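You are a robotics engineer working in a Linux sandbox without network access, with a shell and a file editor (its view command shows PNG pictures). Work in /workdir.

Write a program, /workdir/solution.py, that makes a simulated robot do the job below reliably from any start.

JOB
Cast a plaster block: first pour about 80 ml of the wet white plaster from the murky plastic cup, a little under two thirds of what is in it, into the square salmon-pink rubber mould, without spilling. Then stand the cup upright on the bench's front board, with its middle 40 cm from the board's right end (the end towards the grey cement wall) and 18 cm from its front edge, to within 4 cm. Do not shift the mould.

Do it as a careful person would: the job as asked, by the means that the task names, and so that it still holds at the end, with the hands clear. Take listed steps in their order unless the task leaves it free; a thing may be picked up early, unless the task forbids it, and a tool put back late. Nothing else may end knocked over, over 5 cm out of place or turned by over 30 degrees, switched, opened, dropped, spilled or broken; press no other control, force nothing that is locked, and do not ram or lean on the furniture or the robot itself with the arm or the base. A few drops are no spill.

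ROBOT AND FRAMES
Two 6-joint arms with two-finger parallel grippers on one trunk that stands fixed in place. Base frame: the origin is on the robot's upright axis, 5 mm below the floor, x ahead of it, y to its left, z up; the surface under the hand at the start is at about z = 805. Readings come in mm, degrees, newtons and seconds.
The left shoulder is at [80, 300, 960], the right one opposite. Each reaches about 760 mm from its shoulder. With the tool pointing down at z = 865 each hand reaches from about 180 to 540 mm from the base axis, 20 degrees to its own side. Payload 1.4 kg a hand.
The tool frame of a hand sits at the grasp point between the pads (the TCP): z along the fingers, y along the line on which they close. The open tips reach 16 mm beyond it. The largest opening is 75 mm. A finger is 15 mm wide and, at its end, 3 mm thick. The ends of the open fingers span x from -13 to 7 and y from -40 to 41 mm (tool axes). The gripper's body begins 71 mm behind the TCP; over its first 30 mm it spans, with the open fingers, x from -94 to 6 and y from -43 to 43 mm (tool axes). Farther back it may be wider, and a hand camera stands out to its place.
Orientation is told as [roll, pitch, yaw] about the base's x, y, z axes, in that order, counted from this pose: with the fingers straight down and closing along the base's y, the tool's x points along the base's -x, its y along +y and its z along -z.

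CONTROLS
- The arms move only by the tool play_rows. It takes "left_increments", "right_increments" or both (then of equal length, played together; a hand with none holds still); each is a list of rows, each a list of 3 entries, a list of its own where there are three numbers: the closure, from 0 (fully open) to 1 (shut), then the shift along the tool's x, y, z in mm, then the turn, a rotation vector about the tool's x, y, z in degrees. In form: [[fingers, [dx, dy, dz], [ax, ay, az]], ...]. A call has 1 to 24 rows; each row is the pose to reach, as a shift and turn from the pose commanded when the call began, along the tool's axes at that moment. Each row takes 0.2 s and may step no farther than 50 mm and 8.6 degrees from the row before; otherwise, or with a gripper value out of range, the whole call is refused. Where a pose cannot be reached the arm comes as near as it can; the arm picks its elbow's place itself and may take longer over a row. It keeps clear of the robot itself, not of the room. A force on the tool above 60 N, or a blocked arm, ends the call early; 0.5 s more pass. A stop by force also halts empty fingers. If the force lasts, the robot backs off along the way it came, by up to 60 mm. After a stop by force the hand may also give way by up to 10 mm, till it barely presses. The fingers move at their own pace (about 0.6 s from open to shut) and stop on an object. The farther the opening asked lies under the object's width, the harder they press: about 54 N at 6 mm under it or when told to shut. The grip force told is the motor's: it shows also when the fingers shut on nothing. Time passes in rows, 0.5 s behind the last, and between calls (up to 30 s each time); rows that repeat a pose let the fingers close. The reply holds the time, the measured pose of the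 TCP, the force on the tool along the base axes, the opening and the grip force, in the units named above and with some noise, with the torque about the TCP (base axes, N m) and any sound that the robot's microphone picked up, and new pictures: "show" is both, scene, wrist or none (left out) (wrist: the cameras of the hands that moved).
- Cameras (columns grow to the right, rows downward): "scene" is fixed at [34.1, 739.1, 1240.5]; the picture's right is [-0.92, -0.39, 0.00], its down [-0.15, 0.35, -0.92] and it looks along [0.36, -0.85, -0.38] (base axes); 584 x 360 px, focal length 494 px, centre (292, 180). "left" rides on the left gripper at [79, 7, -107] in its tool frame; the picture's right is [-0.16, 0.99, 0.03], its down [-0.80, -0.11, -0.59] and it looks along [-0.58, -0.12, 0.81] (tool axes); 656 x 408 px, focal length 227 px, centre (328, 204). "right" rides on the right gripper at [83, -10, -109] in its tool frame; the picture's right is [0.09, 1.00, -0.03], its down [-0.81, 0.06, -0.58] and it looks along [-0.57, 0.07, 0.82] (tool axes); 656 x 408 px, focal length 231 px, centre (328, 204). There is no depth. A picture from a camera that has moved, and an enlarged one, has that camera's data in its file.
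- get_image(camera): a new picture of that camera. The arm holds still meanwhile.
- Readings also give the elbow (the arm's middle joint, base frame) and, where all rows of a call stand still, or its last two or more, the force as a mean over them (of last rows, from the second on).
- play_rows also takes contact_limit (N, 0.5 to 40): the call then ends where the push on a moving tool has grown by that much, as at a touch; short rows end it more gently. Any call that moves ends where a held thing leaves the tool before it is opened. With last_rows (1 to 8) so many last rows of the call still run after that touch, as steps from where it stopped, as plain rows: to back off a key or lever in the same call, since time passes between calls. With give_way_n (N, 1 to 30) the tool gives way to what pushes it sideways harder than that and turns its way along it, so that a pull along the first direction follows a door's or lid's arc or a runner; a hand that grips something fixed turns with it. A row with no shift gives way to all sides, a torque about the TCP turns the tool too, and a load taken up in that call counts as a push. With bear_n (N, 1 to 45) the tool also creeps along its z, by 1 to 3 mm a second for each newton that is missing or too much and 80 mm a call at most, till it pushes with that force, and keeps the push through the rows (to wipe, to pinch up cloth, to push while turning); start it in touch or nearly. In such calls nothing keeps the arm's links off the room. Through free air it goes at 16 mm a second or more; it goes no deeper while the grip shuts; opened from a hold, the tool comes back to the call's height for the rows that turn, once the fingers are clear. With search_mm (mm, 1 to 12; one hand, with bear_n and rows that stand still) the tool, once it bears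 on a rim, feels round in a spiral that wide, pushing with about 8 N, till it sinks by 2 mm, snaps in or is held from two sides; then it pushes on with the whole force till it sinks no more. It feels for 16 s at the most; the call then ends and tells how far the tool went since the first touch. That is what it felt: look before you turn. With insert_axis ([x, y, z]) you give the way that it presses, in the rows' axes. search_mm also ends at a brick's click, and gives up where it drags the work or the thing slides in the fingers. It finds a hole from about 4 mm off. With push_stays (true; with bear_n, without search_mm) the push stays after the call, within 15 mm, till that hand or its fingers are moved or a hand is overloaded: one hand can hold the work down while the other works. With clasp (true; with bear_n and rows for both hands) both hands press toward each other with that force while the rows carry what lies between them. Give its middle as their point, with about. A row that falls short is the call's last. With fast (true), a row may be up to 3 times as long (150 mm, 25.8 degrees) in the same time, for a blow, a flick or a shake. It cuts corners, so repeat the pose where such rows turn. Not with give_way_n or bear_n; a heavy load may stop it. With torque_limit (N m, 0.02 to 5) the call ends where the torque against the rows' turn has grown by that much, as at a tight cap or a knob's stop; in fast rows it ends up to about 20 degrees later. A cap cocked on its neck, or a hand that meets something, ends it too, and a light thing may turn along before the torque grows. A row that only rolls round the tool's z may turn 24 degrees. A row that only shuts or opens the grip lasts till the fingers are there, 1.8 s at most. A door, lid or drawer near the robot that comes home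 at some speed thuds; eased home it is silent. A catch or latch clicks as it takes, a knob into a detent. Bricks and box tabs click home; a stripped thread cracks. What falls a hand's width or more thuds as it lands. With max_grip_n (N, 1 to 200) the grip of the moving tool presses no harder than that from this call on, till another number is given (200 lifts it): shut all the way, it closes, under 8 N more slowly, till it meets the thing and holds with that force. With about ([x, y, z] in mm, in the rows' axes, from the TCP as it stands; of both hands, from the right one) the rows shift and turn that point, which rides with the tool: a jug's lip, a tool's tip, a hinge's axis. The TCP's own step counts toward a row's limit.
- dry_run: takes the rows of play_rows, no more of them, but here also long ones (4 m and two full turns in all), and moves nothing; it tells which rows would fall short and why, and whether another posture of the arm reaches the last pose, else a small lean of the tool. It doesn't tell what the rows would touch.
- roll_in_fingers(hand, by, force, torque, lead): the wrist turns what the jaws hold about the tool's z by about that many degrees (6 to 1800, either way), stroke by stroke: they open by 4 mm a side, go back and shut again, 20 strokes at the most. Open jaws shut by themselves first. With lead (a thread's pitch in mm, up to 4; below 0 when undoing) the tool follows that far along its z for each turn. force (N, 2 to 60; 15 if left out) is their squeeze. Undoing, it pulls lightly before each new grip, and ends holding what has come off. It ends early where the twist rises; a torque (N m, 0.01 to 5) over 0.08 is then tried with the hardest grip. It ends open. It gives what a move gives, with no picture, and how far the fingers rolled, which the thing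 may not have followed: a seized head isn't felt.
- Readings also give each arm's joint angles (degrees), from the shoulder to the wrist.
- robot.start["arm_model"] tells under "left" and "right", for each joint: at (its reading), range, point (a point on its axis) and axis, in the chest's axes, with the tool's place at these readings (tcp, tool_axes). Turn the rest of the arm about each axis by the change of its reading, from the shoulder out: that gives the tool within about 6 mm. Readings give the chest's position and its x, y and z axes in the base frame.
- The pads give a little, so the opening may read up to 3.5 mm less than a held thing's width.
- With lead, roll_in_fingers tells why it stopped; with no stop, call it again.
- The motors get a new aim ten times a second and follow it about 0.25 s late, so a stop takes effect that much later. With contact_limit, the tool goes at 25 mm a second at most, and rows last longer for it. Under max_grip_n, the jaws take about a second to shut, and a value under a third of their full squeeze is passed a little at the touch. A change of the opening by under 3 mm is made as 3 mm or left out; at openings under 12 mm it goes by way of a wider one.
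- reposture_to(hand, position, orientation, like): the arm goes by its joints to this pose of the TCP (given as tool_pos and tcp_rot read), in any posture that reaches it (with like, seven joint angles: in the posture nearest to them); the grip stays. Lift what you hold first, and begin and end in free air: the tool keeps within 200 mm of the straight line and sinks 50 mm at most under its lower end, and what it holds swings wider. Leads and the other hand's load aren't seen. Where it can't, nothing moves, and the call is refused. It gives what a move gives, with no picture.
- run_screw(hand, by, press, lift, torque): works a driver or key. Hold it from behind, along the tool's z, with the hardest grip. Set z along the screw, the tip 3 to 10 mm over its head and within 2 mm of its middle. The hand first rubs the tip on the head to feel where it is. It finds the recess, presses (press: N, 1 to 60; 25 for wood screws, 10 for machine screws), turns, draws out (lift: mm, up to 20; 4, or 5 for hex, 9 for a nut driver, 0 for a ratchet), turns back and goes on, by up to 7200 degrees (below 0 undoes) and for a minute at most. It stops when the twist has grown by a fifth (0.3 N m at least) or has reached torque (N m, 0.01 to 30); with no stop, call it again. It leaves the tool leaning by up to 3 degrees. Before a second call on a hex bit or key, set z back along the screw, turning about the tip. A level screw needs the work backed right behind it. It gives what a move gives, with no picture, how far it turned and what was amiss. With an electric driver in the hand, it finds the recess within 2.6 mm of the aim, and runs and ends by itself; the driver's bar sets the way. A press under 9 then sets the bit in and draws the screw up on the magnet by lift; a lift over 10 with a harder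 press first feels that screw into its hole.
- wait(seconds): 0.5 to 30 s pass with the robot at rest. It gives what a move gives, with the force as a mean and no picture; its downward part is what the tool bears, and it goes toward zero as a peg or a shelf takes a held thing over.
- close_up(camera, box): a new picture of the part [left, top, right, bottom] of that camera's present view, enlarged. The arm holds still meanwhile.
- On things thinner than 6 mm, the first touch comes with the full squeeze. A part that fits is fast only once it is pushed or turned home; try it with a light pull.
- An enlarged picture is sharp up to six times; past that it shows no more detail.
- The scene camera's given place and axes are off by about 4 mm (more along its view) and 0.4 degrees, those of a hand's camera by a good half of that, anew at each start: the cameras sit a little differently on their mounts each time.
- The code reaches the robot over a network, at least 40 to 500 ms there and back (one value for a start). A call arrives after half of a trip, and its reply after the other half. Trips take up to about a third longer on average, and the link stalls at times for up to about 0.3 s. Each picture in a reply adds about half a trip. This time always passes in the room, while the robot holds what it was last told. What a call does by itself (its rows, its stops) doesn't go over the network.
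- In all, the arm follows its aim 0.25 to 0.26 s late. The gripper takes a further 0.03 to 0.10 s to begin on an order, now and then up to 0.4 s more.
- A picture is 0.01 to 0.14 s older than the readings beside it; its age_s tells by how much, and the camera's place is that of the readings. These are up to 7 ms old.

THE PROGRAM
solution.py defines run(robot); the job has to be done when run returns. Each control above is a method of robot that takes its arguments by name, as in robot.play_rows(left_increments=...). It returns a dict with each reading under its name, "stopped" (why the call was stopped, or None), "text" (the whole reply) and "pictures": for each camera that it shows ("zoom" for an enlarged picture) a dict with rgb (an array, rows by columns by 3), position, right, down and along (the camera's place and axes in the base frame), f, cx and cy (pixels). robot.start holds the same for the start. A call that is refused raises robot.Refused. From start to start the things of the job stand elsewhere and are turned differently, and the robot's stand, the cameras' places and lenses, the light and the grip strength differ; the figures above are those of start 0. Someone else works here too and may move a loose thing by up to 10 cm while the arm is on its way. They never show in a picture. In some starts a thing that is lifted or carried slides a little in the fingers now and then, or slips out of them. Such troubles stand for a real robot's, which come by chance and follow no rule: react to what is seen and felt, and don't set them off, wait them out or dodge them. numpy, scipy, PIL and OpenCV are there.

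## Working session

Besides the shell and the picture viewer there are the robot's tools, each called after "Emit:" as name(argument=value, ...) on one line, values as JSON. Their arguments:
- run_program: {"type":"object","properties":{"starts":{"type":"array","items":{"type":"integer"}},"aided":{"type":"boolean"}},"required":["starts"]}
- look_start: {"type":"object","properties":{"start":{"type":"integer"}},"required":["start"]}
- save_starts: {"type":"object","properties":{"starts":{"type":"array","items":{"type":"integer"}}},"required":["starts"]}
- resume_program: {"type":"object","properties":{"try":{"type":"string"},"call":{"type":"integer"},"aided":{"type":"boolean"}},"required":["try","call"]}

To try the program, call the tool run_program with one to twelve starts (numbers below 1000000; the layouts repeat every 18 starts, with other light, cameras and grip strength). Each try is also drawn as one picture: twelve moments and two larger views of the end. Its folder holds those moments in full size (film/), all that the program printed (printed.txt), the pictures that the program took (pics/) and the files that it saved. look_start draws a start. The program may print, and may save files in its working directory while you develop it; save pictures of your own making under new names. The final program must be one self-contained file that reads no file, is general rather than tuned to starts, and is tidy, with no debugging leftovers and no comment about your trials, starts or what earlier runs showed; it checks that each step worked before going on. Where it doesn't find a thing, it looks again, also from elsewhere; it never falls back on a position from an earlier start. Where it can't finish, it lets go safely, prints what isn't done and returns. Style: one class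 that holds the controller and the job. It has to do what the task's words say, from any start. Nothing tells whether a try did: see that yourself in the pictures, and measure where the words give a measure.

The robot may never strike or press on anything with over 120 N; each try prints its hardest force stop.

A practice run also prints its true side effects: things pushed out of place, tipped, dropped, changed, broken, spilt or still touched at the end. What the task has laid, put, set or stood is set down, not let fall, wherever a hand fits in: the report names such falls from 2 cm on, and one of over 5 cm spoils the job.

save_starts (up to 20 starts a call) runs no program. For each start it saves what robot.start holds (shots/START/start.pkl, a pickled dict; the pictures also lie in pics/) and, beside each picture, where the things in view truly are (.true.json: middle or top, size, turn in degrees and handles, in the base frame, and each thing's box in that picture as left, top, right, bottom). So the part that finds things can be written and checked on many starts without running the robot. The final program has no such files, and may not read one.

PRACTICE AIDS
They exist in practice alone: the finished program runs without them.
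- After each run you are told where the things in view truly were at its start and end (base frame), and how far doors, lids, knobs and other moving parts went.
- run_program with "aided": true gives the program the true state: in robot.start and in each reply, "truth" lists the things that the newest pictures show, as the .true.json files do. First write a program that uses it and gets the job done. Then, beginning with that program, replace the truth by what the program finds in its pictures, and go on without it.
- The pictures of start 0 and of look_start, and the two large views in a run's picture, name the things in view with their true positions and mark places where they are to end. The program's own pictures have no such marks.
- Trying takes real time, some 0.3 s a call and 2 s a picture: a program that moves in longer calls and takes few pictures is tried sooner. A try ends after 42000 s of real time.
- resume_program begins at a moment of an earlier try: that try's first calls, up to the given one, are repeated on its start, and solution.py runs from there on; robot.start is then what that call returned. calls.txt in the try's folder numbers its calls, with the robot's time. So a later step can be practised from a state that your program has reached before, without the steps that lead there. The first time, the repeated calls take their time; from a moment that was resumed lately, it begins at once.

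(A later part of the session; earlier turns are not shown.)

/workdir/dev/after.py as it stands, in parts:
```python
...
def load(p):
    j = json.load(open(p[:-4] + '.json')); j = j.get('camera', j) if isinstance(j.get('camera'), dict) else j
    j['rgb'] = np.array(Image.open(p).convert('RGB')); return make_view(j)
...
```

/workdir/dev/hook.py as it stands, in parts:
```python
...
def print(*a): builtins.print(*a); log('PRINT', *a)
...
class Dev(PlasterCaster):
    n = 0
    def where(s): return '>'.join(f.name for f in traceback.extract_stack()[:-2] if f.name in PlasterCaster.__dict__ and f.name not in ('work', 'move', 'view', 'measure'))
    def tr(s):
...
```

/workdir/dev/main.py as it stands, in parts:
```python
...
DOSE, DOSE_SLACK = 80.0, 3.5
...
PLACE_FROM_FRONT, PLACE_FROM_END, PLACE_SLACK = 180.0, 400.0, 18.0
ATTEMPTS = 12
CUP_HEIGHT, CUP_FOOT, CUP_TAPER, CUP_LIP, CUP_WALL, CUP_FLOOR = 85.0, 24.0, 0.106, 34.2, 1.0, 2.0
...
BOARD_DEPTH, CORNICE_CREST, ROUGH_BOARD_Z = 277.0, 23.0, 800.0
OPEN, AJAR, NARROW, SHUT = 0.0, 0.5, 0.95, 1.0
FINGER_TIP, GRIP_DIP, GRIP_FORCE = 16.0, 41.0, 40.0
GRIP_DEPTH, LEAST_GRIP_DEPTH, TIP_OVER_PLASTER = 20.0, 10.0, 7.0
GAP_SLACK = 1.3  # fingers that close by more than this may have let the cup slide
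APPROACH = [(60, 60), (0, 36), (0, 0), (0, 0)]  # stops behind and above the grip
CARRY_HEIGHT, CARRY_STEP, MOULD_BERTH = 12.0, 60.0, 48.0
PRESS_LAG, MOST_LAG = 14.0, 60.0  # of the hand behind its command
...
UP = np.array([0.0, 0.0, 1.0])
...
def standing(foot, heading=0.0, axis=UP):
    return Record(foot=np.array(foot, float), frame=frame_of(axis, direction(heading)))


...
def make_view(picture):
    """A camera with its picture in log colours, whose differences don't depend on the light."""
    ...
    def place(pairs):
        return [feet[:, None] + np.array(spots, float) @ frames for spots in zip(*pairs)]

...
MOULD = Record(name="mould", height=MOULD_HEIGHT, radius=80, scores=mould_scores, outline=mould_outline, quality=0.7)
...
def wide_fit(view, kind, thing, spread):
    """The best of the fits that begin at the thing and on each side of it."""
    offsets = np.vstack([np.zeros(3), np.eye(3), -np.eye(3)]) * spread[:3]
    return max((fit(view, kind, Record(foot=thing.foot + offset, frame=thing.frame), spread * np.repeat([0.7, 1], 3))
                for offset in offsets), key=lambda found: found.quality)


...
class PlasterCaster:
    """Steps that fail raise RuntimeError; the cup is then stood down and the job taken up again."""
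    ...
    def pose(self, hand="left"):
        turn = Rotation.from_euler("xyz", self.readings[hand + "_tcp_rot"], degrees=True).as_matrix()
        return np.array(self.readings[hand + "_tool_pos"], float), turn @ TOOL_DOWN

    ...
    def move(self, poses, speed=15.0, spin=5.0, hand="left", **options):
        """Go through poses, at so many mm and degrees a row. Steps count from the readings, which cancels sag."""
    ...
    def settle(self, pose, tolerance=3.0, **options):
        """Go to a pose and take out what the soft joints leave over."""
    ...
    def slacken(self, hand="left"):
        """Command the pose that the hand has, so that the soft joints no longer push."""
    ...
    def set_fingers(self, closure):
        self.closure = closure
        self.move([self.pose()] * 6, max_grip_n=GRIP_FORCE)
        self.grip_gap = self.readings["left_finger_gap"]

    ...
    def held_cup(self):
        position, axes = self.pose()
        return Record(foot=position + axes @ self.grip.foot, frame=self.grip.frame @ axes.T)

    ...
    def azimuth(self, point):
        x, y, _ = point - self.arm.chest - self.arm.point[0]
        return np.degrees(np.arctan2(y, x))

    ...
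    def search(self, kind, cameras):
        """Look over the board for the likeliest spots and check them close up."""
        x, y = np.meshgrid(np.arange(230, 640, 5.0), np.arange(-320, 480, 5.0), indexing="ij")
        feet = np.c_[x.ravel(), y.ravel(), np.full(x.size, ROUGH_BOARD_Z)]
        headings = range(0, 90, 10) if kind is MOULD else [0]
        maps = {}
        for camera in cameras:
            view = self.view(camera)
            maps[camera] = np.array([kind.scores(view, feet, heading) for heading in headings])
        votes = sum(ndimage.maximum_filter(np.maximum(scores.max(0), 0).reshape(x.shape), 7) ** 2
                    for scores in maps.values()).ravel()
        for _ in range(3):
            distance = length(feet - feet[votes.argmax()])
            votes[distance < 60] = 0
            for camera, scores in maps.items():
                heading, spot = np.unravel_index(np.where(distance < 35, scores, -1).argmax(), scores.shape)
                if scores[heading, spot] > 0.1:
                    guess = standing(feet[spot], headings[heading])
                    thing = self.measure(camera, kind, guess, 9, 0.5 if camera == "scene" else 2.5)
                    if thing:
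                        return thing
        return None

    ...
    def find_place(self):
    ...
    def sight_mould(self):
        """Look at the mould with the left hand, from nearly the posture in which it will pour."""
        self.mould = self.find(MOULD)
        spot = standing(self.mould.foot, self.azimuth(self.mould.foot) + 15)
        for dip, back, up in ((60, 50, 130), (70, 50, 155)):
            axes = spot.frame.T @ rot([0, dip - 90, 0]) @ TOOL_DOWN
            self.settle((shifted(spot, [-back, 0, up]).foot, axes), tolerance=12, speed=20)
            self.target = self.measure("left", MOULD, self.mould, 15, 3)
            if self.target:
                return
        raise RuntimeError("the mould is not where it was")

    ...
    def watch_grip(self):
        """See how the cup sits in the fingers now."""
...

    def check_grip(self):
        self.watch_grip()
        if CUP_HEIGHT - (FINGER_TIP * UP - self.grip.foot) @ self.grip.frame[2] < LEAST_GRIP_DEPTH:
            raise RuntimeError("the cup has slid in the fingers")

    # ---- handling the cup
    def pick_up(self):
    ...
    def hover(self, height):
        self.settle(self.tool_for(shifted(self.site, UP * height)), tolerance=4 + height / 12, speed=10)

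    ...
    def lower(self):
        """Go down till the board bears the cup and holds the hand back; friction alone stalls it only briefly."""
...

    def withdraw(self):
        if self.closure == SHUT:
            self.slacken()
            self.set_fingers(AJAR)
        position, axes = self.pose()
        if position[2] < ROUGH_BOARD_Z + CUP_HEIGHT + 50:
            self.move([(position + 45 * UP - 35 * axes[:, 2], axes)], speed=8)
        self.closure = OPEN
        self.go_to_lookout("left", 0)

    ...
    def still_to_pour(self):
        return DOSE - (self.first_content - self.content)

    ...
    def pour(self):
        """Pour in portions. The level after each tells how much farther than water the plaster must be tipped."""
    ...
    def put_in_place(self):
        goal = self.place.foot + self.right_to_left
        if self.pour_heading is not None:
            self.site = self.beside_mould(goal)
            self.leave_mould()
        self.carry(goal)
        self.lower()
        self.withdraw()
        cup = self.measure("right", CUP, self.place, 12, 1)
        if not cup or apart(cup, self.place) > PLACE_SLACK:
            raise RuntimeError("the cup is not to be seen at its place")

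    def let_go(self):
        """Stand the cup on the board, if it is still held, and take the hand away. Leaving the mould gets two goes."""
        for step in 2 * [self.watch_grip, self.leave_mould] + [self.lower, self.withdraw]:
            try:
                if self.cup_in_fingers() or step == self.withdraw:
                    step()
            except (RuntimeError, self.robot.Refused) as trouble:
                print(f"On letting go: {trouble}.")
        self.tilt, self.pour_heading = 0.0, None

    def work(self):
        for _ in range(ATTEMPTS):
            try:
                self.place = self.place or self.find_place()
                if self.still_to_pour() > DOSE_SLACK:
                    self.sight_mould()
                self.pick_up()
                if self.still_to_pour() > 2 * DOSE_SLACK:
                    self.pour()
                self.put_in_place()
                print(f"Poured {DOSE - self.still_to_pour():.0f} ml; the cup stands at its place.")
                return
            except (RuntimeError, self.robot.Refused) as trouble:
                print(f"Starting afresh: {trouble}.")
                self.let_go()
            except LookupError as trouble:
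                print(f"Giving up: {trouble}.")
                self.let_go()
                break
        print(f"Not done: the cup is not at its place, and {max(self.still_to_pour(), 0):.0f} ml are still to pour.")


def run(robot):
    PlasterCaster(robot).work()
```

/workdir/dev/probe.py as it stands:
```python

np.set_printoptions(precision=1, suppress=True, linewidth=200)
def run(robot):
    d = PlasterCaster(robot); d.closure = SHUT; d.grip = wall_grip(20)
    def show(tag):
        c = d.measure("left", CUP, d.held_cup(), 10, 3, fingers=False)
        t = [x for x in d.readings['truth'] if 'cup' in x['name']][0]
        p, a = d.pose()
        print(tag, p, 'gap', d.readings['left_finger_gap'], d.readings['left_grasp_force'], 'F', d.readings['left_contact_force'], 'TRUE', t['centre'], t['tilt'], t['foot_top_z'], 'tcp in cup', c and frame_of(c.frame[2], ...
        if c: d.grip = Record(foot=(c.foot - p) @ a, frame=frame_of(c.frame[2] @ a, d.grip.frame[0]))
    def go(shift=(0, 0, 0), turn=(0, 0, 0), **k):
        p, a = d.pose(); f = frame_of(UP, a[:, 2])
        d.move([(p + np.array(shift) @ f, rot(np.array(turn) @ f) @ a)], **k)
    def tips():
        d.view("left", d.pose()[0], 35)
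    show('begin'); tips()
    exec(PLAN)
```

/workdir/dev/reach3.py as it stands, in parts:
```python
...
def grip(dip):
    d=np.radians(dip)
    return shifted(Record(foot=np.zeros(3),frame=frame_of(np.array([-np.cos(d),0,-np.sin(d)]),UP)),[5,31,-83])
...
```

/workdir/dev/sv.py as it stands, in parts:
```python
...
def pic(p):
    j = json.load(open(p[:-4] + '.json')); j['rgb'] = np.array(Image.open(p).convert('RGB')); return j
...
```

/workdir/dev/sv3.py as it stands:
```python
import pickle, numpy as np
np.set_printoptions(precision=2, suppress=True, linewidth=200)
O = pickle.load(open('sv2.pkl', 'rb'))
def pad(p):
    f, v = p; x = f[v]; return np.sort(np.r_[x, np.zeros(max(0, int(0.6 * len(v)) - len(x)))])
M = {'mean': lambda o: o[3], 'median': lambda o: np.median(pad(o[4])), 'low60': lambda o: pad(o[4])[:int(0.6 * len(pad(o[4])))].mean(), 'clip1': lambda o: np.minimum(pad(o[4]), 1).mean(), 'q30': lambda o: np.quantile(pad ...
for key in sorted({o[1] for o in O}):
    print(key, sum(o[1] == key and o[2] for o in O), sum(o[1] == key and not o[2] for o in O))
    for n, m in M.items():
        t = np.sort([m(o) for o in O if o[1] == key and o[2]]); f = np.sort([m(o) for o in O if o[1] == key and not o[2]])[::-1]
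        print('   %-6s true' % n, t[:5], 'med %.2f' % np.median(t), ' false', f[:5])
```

```bash
cd /workdir/dev && sed -i "s/^M = .*/M = {'s.3': lambda o: (pad(o[4]) > .3).mean(), 's.4': lambda o: (pad(o[4]) > .4).mean(), 's.5': lambda o: (pad(o[4]) > .5).mean()}/" sv3.py && python3 sv3.py && cat > sv4.py <<'EOF'
from sv import *
r = '/workdir/runs/028_start3007/pics/'
rng = np.random.default_rng(0)
for n in ['029', '033', '036', '062', '066', '069']:
    v = make_view(pic(r + n + '_zoom.png')); v.free[:] = 1
    ray = v.axes.T @ np.r_[(np.array(v.free.shape[::-1]) / 2 - v.centre) / v.f, 1]; p = v.eye + ray * (814 - v.eye[2]) / ray[2]
    out = []
    for h in range(0, 90, 10):
        t = wide_fit(v, MOULD, standing(p - UP * 14 + rng.normal(0, 8, 3), h), np.array([15, 15, 15, 3, 3, 5.])); f, s = t.pieces
        out.append((t.quality, (f[s] > .4).sum() / max(s.sum(), .6 * len(s))))
    print(n, p, np.max(out, 0))
O = pickle.load(open('sv2.pkl', 'rb'))
print(sorted((round(o[3], 2), o[0].split('/')[0]) for o in O if o[1][:2] == ('left', 'pour>check_mould') and o[2]))
EOF
python3 sv4.py | sed 's/np.float64//g'
```

```text
('left', 'pour>check_mould', 5) 22 22
   s.3    true [0.46 0.47 0.5  0.52 0.53] med 0.59  false [0.53 0.5  0.5  0.46 0.46]
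   s.4    true [0.42 0.46 0.47 0.48 0.5 ] med 0.56  false [0.53 0.46 0.42 0.42 0.42]
   s.5    true [0.42 0.42 0.46 0.47 0.48] med 0.54  false [0.4  0.38 0.38 0.38 0.36]
('left', 'sight_mould', 15) 57 106
   s.3    true [0.78 0.78 0.78 0.78 0.81] med 0.86  false [0.68 0.68 0.68 0.67 0.66]
   s.4    true [0.75 0.78 0.78 0.78 0.78] med 0.83  false [0.68 0.65 0.64 0.64 0.63]
   s.5    true [0.72 0.75 0.75 0.75 0.78] med 0.81  false [0.65 0.65 0.64 0.63 0.59]
('left', 'sight_mould>find>search', 9) 1 2
   s.3    true [0.97] med 0.97  false [0.5  0.43]
   s.4    true [0.97] med 0.97  false [0.5  0.33]
   s.5    true [0.93] med 0.93  false [0.43 0.14]
('scene', 'carry', 9) 31 65
   s.3    true [0.75 0.78 0.82 0.82 0.83] med 0.88  false [0.88 0.58 0.57 0.57 0.53]
   s.4    true [0.68 0.72 0.78 0.78 0.8 ] med 0.87  false [0.88 0.58 0.53 0.48 0.47]
   s.5    true [0.57 0.7  0.7  0.72 0.75] med 0.82  false [0.8  0.54 0.47 0.45 0.41]
('scene', 'check_mould', 9) 42 42
   s.3    true [0.68 0.69 0.72 0.75 0.75] med 0.87  false [0.75 0.62 0.62 0.58 0.55]
   s.4    true [0.65 0.69 0.7  0.72 0.72] med 0.80  false [0.75 0.6  0.57 0.54 0.54]
   s.5    true [0.6  0.65 0.67 0.68 0.68] med 0.78  false [0.72 0.6  0.54 0.48 0.47]
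('scene', 'go_over_mould', 5) 33 42
   s.3    true [0.72 0.8  0.82 0.82 0.82] med 0.85  false [0.57 0.55 0.47 0.46 0.46]
   s.4    true [0.7  0.75 0.78 0.78 0.78] med 0.85  false [0.57 0.5  0.47 0.43 0.4 ]
   s.5    true [0.6  0.72 0.72 0.72 0.75] med 0.81  false [0.53 0.45 0.44 0.43 0.35]
('scene', 'pour', 5) 72 72
   s.3    true [0.68 0.7  0.7  0.7  0.7 ] med 0.82  false [0.75 0.57 0.56 0.54 0.5 ]
   s.4    true [0.62 0.65 0.68 0.68 0.7 ] med 0.78  false [0.68 0.47 0.47 0.47 0.46]
   s.5    true [0.62 0.62 0.65 0.65 0.65] med 0.72  false [0.62 0.45 0.45 0.42 0.42]
('scene', 'sight_mould', 9) 55 116
   s.3    true [0.75 0.78 0.78 0.8  0.8 ] med 0.88  false [0.85 0.6  0.56 0.56 0.53]
   s.4    true [0.75 0.75 0.75 0.75 0.75] med 0.85  false [0.82 0.56 0.55 0.53 0.5 ]
   s.5    true [0.68 0.68 0.7  0.7  0.7 ] med 0.80  false [0.8  0.5  0.47 0.47 0.47]
029 [ 246.48 -100.06  814.  ] [0.49 0.42]
033 [231.28 -58.01 814.  ] [0.65 0.45]
036 [230.18 -56.98 814.  ] [0.87 0.57]
062 [ 246.48 -100.06  814.  ] [0.45 0.48]
066 [227.85 -45.95 814.  ] [0.61 0.53]
069 [228.43 -46.58 814.  ] [0.87 0.6 ]
[((0.64), '023_start42'), ((0.7), '023_start39'), ((0.71), '023_start39'), ((0.72), '023_start47'), ((0.73), '023_start45'), ((0.74), '023_start42'), ((0.76), '023_start45'), ((0.77), '023_start47'), ((0.8), '023_start38'), ((0.81), '023_start40'), ((0.82), '023_start40'), ((0.82), '023_start48'), ((0.85), '023_start44'), ((0.86), '023_start38'), ((0.86), '023_start41'), ((0.87), '023_start44'), ((0.88), '023_start48'), ((0.94), '023_start37'), ((0.96), '023_start37'), ((0.96), '023_start43'), ((0.97), '023_start41'), ((1.0), '023_start43')]
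```

```bash
cd /workdir/dev && python3 - <<'EOF'
s = open('main.py').read()
def rep(a, b):
    global s
    assert s.count(a) == 1, a
    s = s.replace(a, b)
rep('''                    for scores in maps.values()).ravel()
''', '''                    for scores in maps.values()).ravel()
        from_front = (feet - self.place.foot) @ self.place.frame[0] + PLACE_FROM_FRONT
        votes[(from_front < CUP_FOOT) | (from_front > BOARD_DEPTH)] = 0
''')
rep('''            if self.target:
                return
''', '''            if self.target and self.target.quality > 1.3 * MOULD.quality:
                return
''')
rep('''    def check_grip(self):
        self.watch_grip()
        if CUP_HEIGHT - (FINGER_TIP * UP - self.grip.foot) @ self.grip.frame[2] < LEAST_GRIP_DEPTH:
            raise RuntimeError("the cup has slid in the fingers")
''', '''    def tip_depth(self):
        """How far below the cup's rim the finger tips are seen to be."""
        self.watch_grip()
        return CUP_HEIGHT - (FINGER_TIP * UP - self.grip.foot) @ self.grip.frame[2]

    def check_grip(self):
        if self.tip_depth() < LEAST_GRIP_DEPTH:
            raise RuntimeError("the cup has slid in the fingers")
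''')
rep('''    def withdraw(self):
''', '''    def cup_clings(self):
        """Whether the cup has gone along with the inner finger as it opened, and rises with it."""
        depth = self.tip_depth()
        if self.grip.foot @ self.grip.frame[1] < CUP_LIP + 3:
            return False
        position, axes = self.pose()
        self.settle((position + 15 * UP, axes), speed=8)
        return self.tip_depth() > depth - 6

    def release(self):
        """Open the fingers. If the inner one sticks in the rim, press the cup on the board and peel it off."""
        self.slacken()
        self.set_fingers(AJAR)
        for press in range(4, 24, 4):
            if not self.cup_clings():
                return
            self.hover(CARRY_HEIGHT)
            self.lower()
            position, axes = self.pose()
            self.move([(position + np.array([0, PEEL, -press]) @ self.site.frame, axes)], speed=4)
            self.slacken()
        raise TimeoutError("the cup stays stuck on a finger")

    def withdraw(self):
''')
rep('''GAP_SLACK = 1.3  # fingers that close by more than this may have let the cup slide
''', '''GAP_SLACK = 1.3  # fingers that close by more than this may have let the cup slide
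PEEL = 28.0  # the sideways stroke that takes a stuck finger off the cup's wall
''')
rep('''        self.lower()
        self.withdraw()
''', '''        self.lower()
        self.release()
        self.withdraw()
''')
rep("[self.lower, self.withdraw]", "[self.lower, self.release, self.withdraw]")
i, j = s.index("    def work(self):"), s.index("\n\ndef run(robot):")
s = s[:i] + '''    def attempt(self):
        """Do what is left of the job, and tell whether that worked."""
        try:
            self.place = self.place or self.find_place()
            if self.still_to_pour() > DOSE_SLACK:
                self.sight_mould()
            self.pick_up()
            if self.still_to_pour() > 2 * DOSE_SLACK:
                self.pour()
            self.put_in_place()
            return True
        except (RuntimeError, self.robot.Refused) as trouble:
            print(f"Starting afresh: {trouble}.")
            self.let_go()
            return False

    def work(self):
        try:
            if any(self.attempt() for _ in range(ATTEMPTS)):
                print(f"Poured {DOSE - self.still_to_pour():.0f} ml; the cup stands at its place.")
                return
        except (LookupError, TimeoutError) as trouble:
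            print(f"Giving up: {trouble}.")
        print(f"Not done: the cup is not at its place, and {max(self.still_to_pour(), 0):.0f} ml are still to pour.")
''' + s[j:]
open('main.py', 'w').write(s)
EOF
cat > plan.py <<'EOF'
def log(*a): pass
PlasterCaster.log_grip = lambda s: print('  grip', s.grip.frame @ -s.grip.foot, [(x['centre'], x['tilt']) for x in s.readings['truth'] if 'cup' in x['name']])
PLAN = '''
c = d.held_cup(); d.site = standing(c.foot, d.azimuth(c.foot), c.frame[2])
d.release(); d.withdraw()
'''
EOF
cat main.py plan.py probe.py > ../solution.py
```

```text
(no output)
```

Emit:
resume_program(try="028_start121", call=108, aided=true)

```text
start 121: the program ran to its end; ended at 130 s after 32 calls; force stops 0; side effects: none; picture: runs/033_start121/film.png
truly, at the start (base frame, mm): murky plastic cup middle [398.0, -75.0, 838.0], turned -30.0 degrees; square block mould middle [447.0, 176.0, 809.0], turned 26.0 degrees; right of the front board top [467.0, -247.0, 795.0], turned -84.0 degrees; front cornice mould middle [604.0, 423.0, 811.0], turned -84.0 degrees; back cornice mould middle [763.0, 439.0, 811.0], turned -84.0 degrees
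truly, at the end (base frame, mm): murky plastic cup middle [507.0, -106.0, 838.0], turned -8.0 degrees; square block mould middle [447.0, 176.0, 809.0], turned 26.0 degrees; right of the front board top [467.0, -247.0, 795.0], turned -84.0 degrees; front cornice mould middle [604.0, 423.0, 811.0], turned -84.0 degrees
begin [ 486.2 -128.9  865.4] gap 7.4 38.2 F [0.9, 0.1, 0.1] TRUE [499.0, -112.0, 838.0] 2 [794.0, 883.0] tcp in cup [ -3.9 -29.1  75. ] 1.63
  grip [ -0.5 -44.1  72.2] [([507.0, -102.0, 839.0], 3)]
  grip [ -0.6 -43.4  72.8] [([507.0, -101.0, 852.0], 2)]
  grip [ -2.1 -27.2  67.8] [([508.0, -106.0, 838.0], 0)]
```

```bash
cd /workdir/dev && sed -i "s/not in ('work', /not in ('work', 'attempt', /" hook.py && cp main.py main_v5.py && cat main.py hook.py > ../solution.py
```

```text
(no output)
```

Emit:
run_program(starts=[3007,121,34,3006,7002,7004,7008,7009], aided=true)

```text
start 3007: the program ran to its end; ended at 187 s after 224 calls; force stops 0; side effects: none; picture: runs/034_start3007/film.png
truly, at the start (base frame, mm): murky plastic cup middle [445.0, -17.0, 837.0], turned 49.0 degrees; square block mould middle [424.0, 237.0, 809.0], turned -46.0 degrees; right of the front board top [476.0, -211.0, 795.0], turned -89.0 degrees
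truly, at the end (base frame, mm): murky plastic cup middle [517.0, -81.0, 837.0], turned 34.0 degrees; square block mould middle [424.0, 237.0, 809.0], turned -46.0 degrees; right of the front board top [476.0, -211.0, 795.0], turned -89.0 degrees
Starting afresh: the cup has slid in the fingers.
Poured 77 ml; the cup stands at its place.

start 121: the program ran to its end; ended at 114 s after 120 calls; force stops 0; side effects: none; picture: runs/034_start121/film.png
truly, at the start (base frame, mm): murky plastic cup middle [398.0, -75.0, 838.0], turned -30.0 degrees; square block mould middle [447.0, 176.0, 809.0], turned 26.0 degrees; right of the front board top [467.0, -247.0, 795.0], turned -84.0 degrees; front cornice mould middle [604.0, 423.0, 811.0], turned -84.0 degrees; back cornice mould middle [763.0, 439.0, 811.0], turned -84.0 degrees
truly, at the end (base frame, mm): murky plastic cup middle [502.0, -113.0, 838.0], turned -22.0 degrees; square block mould middle [447.0, 176.0, 809.0], turned 26.0 degrees; right of the front board top [467.0, -247.0, 795.0], turned -84.0 degrees; front cornice mould middle [604.0, 423.0, 811.0], turned -84.0 degrees
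Poured 82 ml; the cup stands at its place.

start 34: the program ran to its end; ended at 123 s after 142 calls; force stops 0; side effects: none; picture: runs/034_start34/film.png
truly, at the start (base frame, mm): murky plastic cup middle [428.0, 2.0, 844.0], turned -101.0 degrees; square block mould middle [446.0, 214.0, 816.0], turned 151.0 degrees; right of the front board top [464.0, -195.0, 802.0], turned -85.0 degrees; front cornice mould middle [606.0, 474.0, 818.0], turned -85.0 degrees; back cornice mould middle [766.0, 488.0, 818.0], turned -85.0 degrees
truly, at the end (base frame, mm): murky plastic cup middle [499.0, -63.0, 844.0], turned -113.0 degrees; square block mould middle [446.0, 214.0, 816.0], turned 151.0 degrees; right of the front board top [464.0, -195.0, 802.0], turned -85.0 degrees; front cornice mould middle [606.0, 474.0, 818.0], turned -85.0 degrees
Poured 81 ml; the cup stands at its place.

start 3006: the program ran to its end; ended at 236 s after 278 calls; force stops 0; side effects: none; picture: runs/034_start3006/film.png
truly, at the start (base frame, mm): murky plastic cup middle [398.0, 25.0, 847.0], turned 69.0 degrees; square block mould middle [434.0, 204.0, 819.0], turned 58.0 degrees; right of the front board top [433.0, -204.0, 805.0], turned -86.0 degrees; front cornice mould middle [587.0, 463.0, 821.0], turned -86.0 degrees; back cornice mould middle [746.0, 474.0, 821.0], turned -86.0 degrees
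truly, at the end (base frame, mm): murky plastic cup middle [463.0, -73.0, 847.0], turned 60.0 degrees; square block mould middle [434.0, 204.0, 819.0], turned 58.0 degrees; right of the front board top [433.0, -204.0, 805.0], turned -86.0 degrees; front cornice mould middle [587.0, 463.0, 821.0], turned -86.0 degrees
Starting afresh: the cup has slid in the fingers.
Starting afresh: the cup has slid in the fingers.
Poured 79 ml; the cup stands at its place.

start 7002: the program ran to its end; ended at 110 s after 120 calls; force stops 0; side effects: none; picture: runs/034_start7002/film.png
truly, at the start (base frame, mm): murky plastic cup middle [398.0, 25.0, 847.0], turned 69.0 degrees; square block mould middle [434.0, 204.0, 819.0], turned 58.0 degrees; right of the front board top [433.0, -204.0, 805.0], turned -86.0 degrees; front cornice mould middle [587.0, 463.0, 821.0], turned -86.0 degrees; back cornice mould middle [746.0, 474.0, 821.0], turned -86.0 degrees
truly, at the end (base frame, mm): murky plastic cup middle [463.0, -74.0, 847.0], turned 75.0 degrees; square block mould middle [434.0, 204.0, 819.0], turned 58.0 degrees; right of the front board top [433.0, -204.0, 805.0], turned -86.0 degrees; front cornice mould middle [587.0, 463.0, 821.0], turned -86.0 degrees
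Poured 77 ml; the cup stands at its place.

start 7004: the program ran to its end; ended at 162 s after 149 calls; force stops 0; side effects: none; picture: runs/034_start7004/film.png
truly, at the start (base frame, mm): murky plastic cup middle [422.0, -48.0, 840.0], turned -61.0 degrees; square block mould middle [492.0, 201.0, 811.0], turned -101.0 degrees; right of the front board top [413.0, -250.0, 797.0], turned -96.0 degrees; front cornice mould middle [681.0, 379.0, 813.0], turned -96.0 degrees
truly, at the end (base frame, mm): murky plastic cup middle [471.0, -128.0, 840.0], turned -66.0 degrees; square block mould middle [492.0, 201.0, 811.0], turned -101.0 degrees; right of the front board top [413.0, -250.0, 797.0], turned -96.0 degrees; front cornice mould middle [681.0, 379.0, 813.0], turned -96.0 degrees
Poured 79 ml; the cup stands at its place.

start 7008: the program ran to its end; ended at 122 s after 138 calls; force stops 0; side effects: none; picture: runs/034_start7008/film.png
truly, at the start (base frame, mm): murky plastic cup middle [473.0, 148.0, 851.0], turned -170.0 degrees; square block mould middle [323.0, 284.0, 822.0], turned 78.0 degrees; right of the front board top [437.0, -166.0, 808.0], turned -84.0 degrees; front cornice mould middle [566.0, 506.0, 824.0], turned -84.0 degrees; back cornice mould middle [725.0, 523.0, 824.0], turned -84.0 degrees
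truly, at the end (base frame, mm): murky plastic cup middle [459.0, -44.0, 851.0], turned 164.0 degrees; square block mould middle [323.0, 284.0, 822.0], turned 78.0 degrees; right of the front board top [437.0, -166.0, 808.0], turned -84.0 degrees; front cornice mould middle [566.0, 506.0, 824.0], turned -84.0 degrees
Poured 81 ml; the cup stands at its place.

start 7009: the program ran to its end; ended at 274 s after 212 calls; force stops 0; side effects: none; picture: runs/034_start7009/film.png
truly, at the start (base frame, mm): murky plastic cup middle [415.0, -101.0, 838.0], turned -157.0 degrees; square block mould middle [464.0, 239.0, 809.0], turned -175.0 degrees; right of the front board top [462.0, -279.0, 795.0], turned -90.0 degrees; front cornice mould middle [662.0, 376.0, 811.0], turned -90.0 degrees; back cornice mould middle [822.0, 376.0, 811.0], turned -90.0 degrees
truly, at the end (base frame, mm): murky plastic cup middle [500.0, -154.0, 838.0], turned -176.0 degrees; square block mould middle [464.0, 239.0, 809.0], turned -175.0 degrees; right of the front board top [462.0, -279.0, 795.0], turned -90.0 degrees; front cornice mould middle [662.0, 376.0, 811.0], turned -90.0 degrees
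Starting afresh: the cup has slid in the fingers.
Poured 83 ml; the cup stands at its place.
```

```bash
cd /workdir && python3 dev/res.py 034; grep -h 'GRIP.*cup_clings' runs/034_*/log.txt | cut -c1-62; grep -v '#DEV' dev/main.py > solution.py && python3 -B -c "import solution" && awk 'length>120{print FNR": "length}' solution.py; grep -nE '(^|[^.])\blog\(|debug|open\(|pickle|truth|DEV|\.pieces' solution.py; cp solution.py dev/solution_run035.py; md5sum solution.py
```

```text
34 err +7 -1 t0 dm 0 q 1.60 0.94 0.90 1.79 1.66 NO sm sm sm  V 123 123 73 45 40 42 42 s 2.39 lag 6 7 7 z 10..13/-1 lead 26
121 err +9 +0 t0 dm 0 q 1.89 1.10 1.25 1.55 1.39 NO  V 124 123 66 40 42 40 s 3.03 lag 4 4 z 10..14/0 lead 24
3006 err -1 -2 t0 dm 0 q 1.99 1.01 1.18 1.27 1.53 NO lc lc  V 124 124 124 124 121 121 68 50 43 47 46 s 2.41 lag 6 5 5 z -3..13/0 lead 26
3007 err +3 -1 t0 dm 0 q 1.74 0.97 0.86 1.03 1.47 NO sm sm sm sm sm  V 124 122 120 122 63 45 49 48 s 2.35 lag 4 5 z 1..11/0 lead 27
7002 err -1 -3 t0 dm 0 q 1.87 0.94 1.11 1.97 1.95 NO  V 123 123 72 44 48 46 s 2.43 lag 5 6 z 10..13/-1 lead 22
7004 err +5 -4 t0 dm 0 q 2.05 0.87 1.08 1.54 1.84 NO  V 124 123 72 46 43 45 43 s 2.87 lag 3 4 4 z 7..13/0 lead 26
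7008 err -4 -12 t0 dm 0 q 1.58 1.01 1.45 1.48 1.70 NO  V 123 123 71 48 40 40 40 s 2.47 lag 6 7 6 z 4..13/0 lead 24
7009 err -2 -6 t0 dm 0 q 2.05 0.93 1.03 1.07 1.62 NO  V 124 121 122 122 64 39 42 41 s 2.6 lag 4 3 z 0..15/0 lead 33
  GRIP tcp in cup [ -2.4 -30.8  77.6] rot [-1.1  2.1  0. ] gap
  GRIP tcp in cup [ -0.  -14.  106.7] rot [-2.1 -3.2  0.6] gap
  GRIP tcp in cup [ -5.5 -30.   88.7] rot [-1.4 -2.2 -0.1] gap
  GRIP tcp in cup [  0.2 -27.4  77.5] rot [ 1.2  2.6 -0. ] gap
  GRIP tcp in cup [ -4.2 -33.5  97.9] rot [ 1.2 -4.1  0.3] gap
  GRIP tcp in cup [ -2.2 -30.1  78.6] rot [ 0.7 13.3  0.1] gap
  GRIP tcp in cup [ -8.7 -27.6  78.6] rot [-0.2 14.4  0.3] gap
  GRIP tcp in cup [ -1.5 -33.6  79.3] rot [ 0.9  3.2 -0. ] gap
  GRIP tcp in cup [ -1.7 -28.2  79.6] rot [ 0.9 10.3  0.1] gap
  GRIP tcp in cup [ -4.7 -32.7  78.4] rot [0.5 9.2 0.1] gap 37
  GRIP tcp in cup [-12.8 -33.9  92.5] rot [0.2 0.2 0. ] gap 37
  GRIP tcp in cup [ -4.9 -29.9  78. ] rot [-0.8  2.6  0.1] gap
62f8fc99461b3703a1706e2bc4199348  solution.py
```

Emit:
run_program(starts=[3012,3013,3014,3015,3016,3017,3018,3019,3020,3021,3022,3023])

```text
start 3012: the program ran to its end; ended at 140 s after 123 calls; force stops 0; side effects: none; picture: runs/035_start3012/film.png
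truly, at the start (base frame, mm): murky plastic cup middle [473.0, 148.0, 851.0], turned -170.0 degrees; square block mould middle [323.0, 284.0, 822.0], turned 78.0 degrees; right of the front board top [437.0, -166.0, 808.0], turned -84.0 degrees; front cornice mould middle [566.0, 506.0, 824.0], turned -84.0 degrees; back cornice mould middle [725.0, 523.0, 824.0], turned -84.0 degrees
truly, at the end (base frame, mm): murky plastic cup middle [465.0, -43.0, 851.0], turned 166.0 degrees; square block mould middle [323.0, 284.0, 822.0], turned 78.0 degrees; right of the front board top [437.0, -166.0, 808.0], turned -84.0 degrees; front cornice mould middle [566.0, 506.0, 824.0], turned -84.0 degrees
Poured 81 ml; the cup stands at its place.

start 3013: the program ran to its end; ended at 156 s after 153 calls; force stops 0; side effects: none; picture: runs/035_start3013/film.png
truly, at the start (base frame, mm): murky plastic cup middle [415.0, -101.0, 838.0], turned -157.0 degrees; square block mould middle [464.0, 239.0, 809.0], turned -175.0 degrees; right of the front board top [462.0, -279.0, 795.0], turned -90.0 degrees; front cornice mould middle [662.0, 376.0, 811.0], turned -90.0 degrees; back cornice mould middle [822.0, 376.0, 811.0], turned -90.0 degrees
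truly, at the end (base frame, mm): murky plastic cup middle [502.0, -157.0, 838.0], turned -154.0 degrees; square block mould middle [464.0, 239.0, 809.0], turned -175.0 degrees; right of the front board top [462.0, -279.0, 795.0], turned -90.0 degrees; front cornice mould middle [662.0, 376.0, 811.0], turned -90.0 degrees
Poured 83 ml; the cup stands at its place.

start 3014: the program ran to its end; ended at 248 s after 234 calls; force stops 0; side effects: none; picture: runs/035_start3014/film.png
truly, at the start (base frame, mm): murky plastic cup middle [505.0, -52.0, 836.0], turned -128.0 degrees; square block mould middle [534.0, 203.0, 808.0], turned -106.0 degrees; right of the front board top [471.0, -277.0, 794.0], turned -94.0 degrees
truly, at the end (base frame, mm): murky plastic cup middle [522.0, -154.0, 836.0], turned -131.0 degrees; square block mould middle [534.0, 203.0, 808.0], turned -106.0 degrees; right of the front board top [471.0, -277.0, 794.0], turned -94.0 degrees
Starting afresh: the cup is not to be seen at its place.
Starting afresh: the cup is not in the fingers.
Poured 82 ml; the cup stands at its place.

start 3015: the program ran to its end; ended at 123 s after 130 calls; force stops 0; side effects: none; picture: runs/035_start3015/film.png
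truly, at the start (base frame, mm): murky plastic cup middle [464.0, 72.0, 840.0], turned 66.0 degrees; square block mould middle [456.0, 324.0, 811.0], turned 10.0 degrees; right of the front board top [461.0, -196.0, 797.0], turned -88.0 degrees; front cornice mould middle [635.0, 465.0, 813.0], turned -88.0 degrees; back cornice mould middle [795.0, 472.0, 813.0], turned -88.0 degrees
truly, at the end (base frame, mm): murky plastic cup middle [500.0, -61.0, 840.0], turned 51.0 degrees; square block mould middle [456.0, 324.0, 811.0], turned 10.0 degrees; right of the front board top [461.0, -196.0, 797.0], turned -88.0 degrees; front cornice mould middle [635.0, 465.0, 813.0], turned -88.0 degrees
Poured 81 ml; the cup stands at its place.

start 3016: the program ran to its end; ended at 123 s after 141 calls; force stops 0; side effects: none; picture: runs/035_start3016/film.png
truly, at the start (base frame, mm): murky plastic cup middle [404.0, 30.0, 850.0], turned 58.0 degrees; square block mould middle [346.0, 181.0, 822.0], turned -125.0 degrees; right of the front board top [403.0, -223.0, 808.0], turned -89.0 degrees; front cornice mould middle [592.0, 435.0, 824.0], turned -89.0 degrees; back cornice mould middle [752.0, 438.0, 824.0], turned -89.0 degrees
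truly, at the end (base frame, mm): murky plastic cup middle [447.0, -92.0, 850.0], turned 58.0 degrees; square block mould middle [346.0, 181.0, 822.0], turned -125.0 degrees; right of the front board top [403.0, -223.0, 808.0], turned -89.0 degrees; front cornice mould middle [592.0, 435.0, 824.0], turned -89.0 degrees
Poured 82 ml; the cup stands at its place.

start 3017: the program ran to its end; ended at 109 s after 115 calls; force stops 0; side effects: none; picture: runs/035_start3017/film.png
truly, at the start (base frame, mm): murky plastic cup middle [420.0, 118.0, 837.0], turned -7.0 degrees; square block mould middle [419.0, 274.0, 808.0], turned 67.0 degrees; right of the front board top [445.0, -224.0, 794.0], turned -85.0 degrees; front cornice mould middle [594.0, 444.0, 810.0], turned -85.0 degrees
truly, at the end (base frame, mm): murky plastic cup middle [472.0, -99.0, 837.0], turned -25.0 degrees; square block mould middle [419.0, 274.0, 808.0], turned 67.0 degrees; right of the front board top [445.0, -224.0, 794.0], turned -85.0 degrees; front cornice mould middle [594.0, 444.0, 810.0], turned -85.0 degrees
Poured 78 ml; the cup stands at its place.

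start 3018: the program ran to its end; ended at 149 s after 134 calls; force stops 0; side effects: none; picture: runs/035_start3018/film.png
truly, at the start (base frame, mm): murky plastic cup middle [424.0, 15.0, 834.0], turned 55.0 degrees; square block mould middle [362.0, 186.0, 805.0], turned -33.0 degrees; right of the front board top [389.0, -239.0, 792.0], turned -94.0 degrees
truly, at the end (base frame, mm): murky plastic cup middle [437.0, -110.0, 834.0], turned 45.0 degrees; square block mould middle [362.0, 186.0, 805.0], turned -33.0 degrees; right of the front board top [389.0, -239.0, 792.0], turned -94.0 degrees; front cornice mould middle [637.0, 399.0, 807.0], turned -94.0 degrees
Poured 79 ml; the cup stands at its place.

start 3019: the program ran to its end; ended at 125 s after 116 calls; force stops 0; side effects: none; picture: runs/035_start3019/film.png
truly, at the start (base frame, mm): murky plastic cup middle [398.0, -75.0, 838.0], turned -30.0 degrees; square block mould middle [447.0, 176.0, 809.0], turned 26.0 degrees; right of the front board top [467.0, -247.0, 795.0], turned -84.0 degrees; front cornice mould middle [604.0, 423.0, 811.0], turned -84.0 degrees
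truly, at the end (base frame, mm): murky plastic cup middle [499.0, -113.0, 838.0], turned -17.0 degrees; square block mould middle [447.0, 176.0, 809.0], turned 26.0 degrees; right of the front board top [467.0, -247.0, 795.0], turned -84.0 degrees; front cornice mould middle [604.0, 423.0, 811.0], turned -84.0 degrees
Poured 77 ml; the cup stands at its place.

start 3020: the program ran to its end; ended at 155 s after 165 calls; force stops 0; side effects: none; picture: runs/035_start3020/film.png
truly, at the start (base frame, mm): murky plastic cup middle [376.0, 57.0, 851.0], turned -84.0 degrees; square block mould middle [385.0, 262.0, 823.0], turned -131.0 degrees; right of the front board top [431.0, -193.0, 809.0], turned -84.0 degrees; front cornice mould middle [565.0, 478.0, 825.0], turned -84.0 degrees; back cornice mould middle [724.0, 494.0, 825.0], turned -84.0 degrees
truly, at the end (base frame, mm): murky plastic cup middle [454.0, -68.0, 851.0], turned -87.0 degrees; square block mould middle [385.0, 262.0, 823.0], turned -131.0 degrees; right of the front board top [431.0, -193.0, 809.0], turned -84.0 degrees; front cornice mould middle [565.0, 478.0, 825.0], turned -84.0 degrees
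Poured 77 ml; the cup stands at its place.

start 3021: the program ran to its end; ended at 154 s after 140 calls; force stops 0; side effects: none; picture: runs/035_start3021/film.png
truly, at the start (base frame, mm): murky plastic cup middle [454.0, 6.0, 837.0], turned -54.0 degrees; square block mould middle [427.0, 227.0, 809.0], turned -72.0 degrees; right of the front board top [482.0, -196.0, 795.0], turned -83.0 degrees
truly, at the end (base frame, mm): murky plastic cup middle [513.0, -66.0, 837.0], turned -57.0 degrees; square block mould middle [427.0, 227.0, 809.0], turned -72.0 degrees; right of the front board top [482.0, -196.0, 795.0], turned -83.0 degrees; front cornice mould middle [604.0, 477.0, 811.0], turned -83.0 degrees
Poured 82 ml; the cup stands at its place.

start 3022: the program ran to its end; ended at 136 s after 123 calls; force stops 0; side effects: none; picture: runs/035_start3022/film.png
truly, at the start (base frame, mm): murky plastic cup middle [428.0, 2.0, 844.0], turned -101.0 degrees; square block mould middle [446.0, 214.0, 816.0], turned 151.0 degrees; right of the front board top [464.0, -195.0, 802.0], turned -85.0 degrees; front cornice mould middle [606.0, 474.0, 818.0], turned -85.0 degrees; back cornice mould middle [766.0, 488.0, 818.0], turned -85.0 degrees
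truly, at the end (base frame, mm): murky plastic cup middle [503.0, -67.0, 844.0], turned -101.0 degrees; square block mould middle [446.0, 214.0, 816.0], turned 151.0 degrees; right of the front board top [464.0, -195.0, 802.0], turned -85.0 degrees; front cornice mould middle [606.0, 474.0, 818.0], turned -85.0 degrees
Poured 77 ml; the cup stands at its place.

start 3023: the program ran to its end; ended at 152 s after 156 calls; force stops 0; side effects: none; picture: runs/035_start3023/film.png
truly, at the start (base frame, mm): murky plastic cup middle [418.0, 82.0, 840.0], turned -162.0 degrees; square block mould middle [382.0, 252.0, 811.0], turned -84.0 degrees; right of the front board top [481.0, -197.0, 797.0], turned -85.0 degrees; front cornice mould middle [620.0, 473.0, 813.0], turned -85.0 degrees; back cornice mould middle [779.0, 488.0, 813.0], turned -85.0 degrees
truly, at the end (base frame, mm): murky plastic cup middle [509.0, -72.0, 840.0], turned -177.0 degrees; square block mould middle [382.0, 252.0, 811.0], turned -84.0 degrees; right of the front board top [481.0, -197.0, 797.0], turned -85.0 degrees; front cornice mould middle [620.0, 473.0, 813.0], turned -85.0 degrees
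Poured 82 ml; the cup stands at its place.
```

```bash
cd /workdir && for r in runs/034_*; do echo -n "$(basename $r): "; grep -B1 'left mould' $r/log.txt | grep -v '^--' | awk '/view/{w=$4} /FIT/{printf "%s:%s ", w, $6}'; echo; done; grep -B1 -hE 'left cup (ok q1\.[01]|NO)' runs/034_*/log.txt | cut -c1-170; cat > dev/err.py <<'EOF'
import sys, numpy as np
G = [(464,-71),(514,-80),(466,-124),(460,-98),(462,-165),(500,-50),(463,-32),(502,-148),(520,-150),(496,-64),(441,-92),(473,-91),(438,-112),(493,-113),(457,-59),(506,-62),(492,-62),(509,-64)]
print({s: round(float(np.hypot(x - G[s % 18][0], y - G[s % 18][1]))) for s, x, y in (map(int, a.split(',')) for a in sys.argv[1:])})
EOF
python3 dev/err.py 3012,465,-43 3013,502,-157 3014,522,-154 3015,500,-61 3016,447,-92 3017,472,-99 3018,437,-110 3019,499,-113 3020,454,-68 3021,513,-66 3022,503,-67 3023,509,-72
```

```text
034_start121: sight_mould:q1.25 
034_start3006: sight_mould:q1.18 sight_mould:q1.18 sight_mould:q1.20 
034_start3007: sight_mould:q1.20 sight_mould:q1.16 pour>check_mould:q0.93 pour>check_mould:q0.86 
034_start34: sight_mould:q1.16 pour>check_mould:q0.90 
034_start7002: sight_mould:q1.11 
034_start7004: sight_mould:q1.08 
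034_start7008: sight_mould:q1.45 
034_start7009: sight_mould:q1.03 sight_mould:q1.03 
 view 20 left pour>go_over_mould>carry>hover>settle>check_grip>tip_depth>watch_grip TRUE cup [420.0, 61.0, 851.0] t11 z802.0 mould [434.0, 204.0, 819.0]
  FIT 20 left cup NO q0.62 [420.8  66.7 833.1] d [-3.2 -1.2  1.5] turn [-4.8  1.1 -0. ] tilt 5.9
--
 view 80 left pour>watch_grip TRUE cup [416.0, 154.0, 885.0] t68 z825.0 mould [434.0, 204.0, 819.0]
  FIT 80 left cup NO q0.98 [402.8 115.8 869. ] d [ 1.1 -0.5 -0.7] turn [-0.6  0.8 -0. ] tilt 71.3
--
 view 20 left pour>go_over_mould>carry>hover>settle>check_grip>tip_depth>watch_grip TRUE cup [450.0, 34.0, 841.0] t4 z796.0 mould [424.0, 237.0, 809.0]
  FIT 20 left cup ok q1.03 [444.2  37.  811.6] d [-2.2  4.2 -3.9] turn [-0.1  1.5 -0. ] tilt 2.8
--
 view 42 left pick_up>hover>settle>check_grip>tip_depth>watch_grip TRUE cup [447.0, 36.0, 839.0] t3 z794.0 mould [424.0, 237.0, 809.0]
  FIT 42 left cup ok q1.07 [443.8  37.5 791.8] d [ 1.1 -2.8  0.2] turn [-0.3  1.5  0. ] tilt 5.7
--
 view 19 left pour>go_over_mould>carry>hover>settle>check_grip>tip_depth>watch_grip TRUE cup [431.0, -60.0, 840.0] t3 z795.0 mould [464.0, 239.0, 809.0]
  FIT 19 left cup ok q1.07 [422.  -78.8 842.2] d [4.3 2.1 8.2] turn [-1.  -3.7 -0. ] tilt 10.0
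{3012: 11, 3013: 9, 3014: 4, 3015: 5, 3016: 6, 3017: 8, 3018: 2, 3019: 6, 3020: 9, 3021: 8, 3022: 12, 3023: 8}
```

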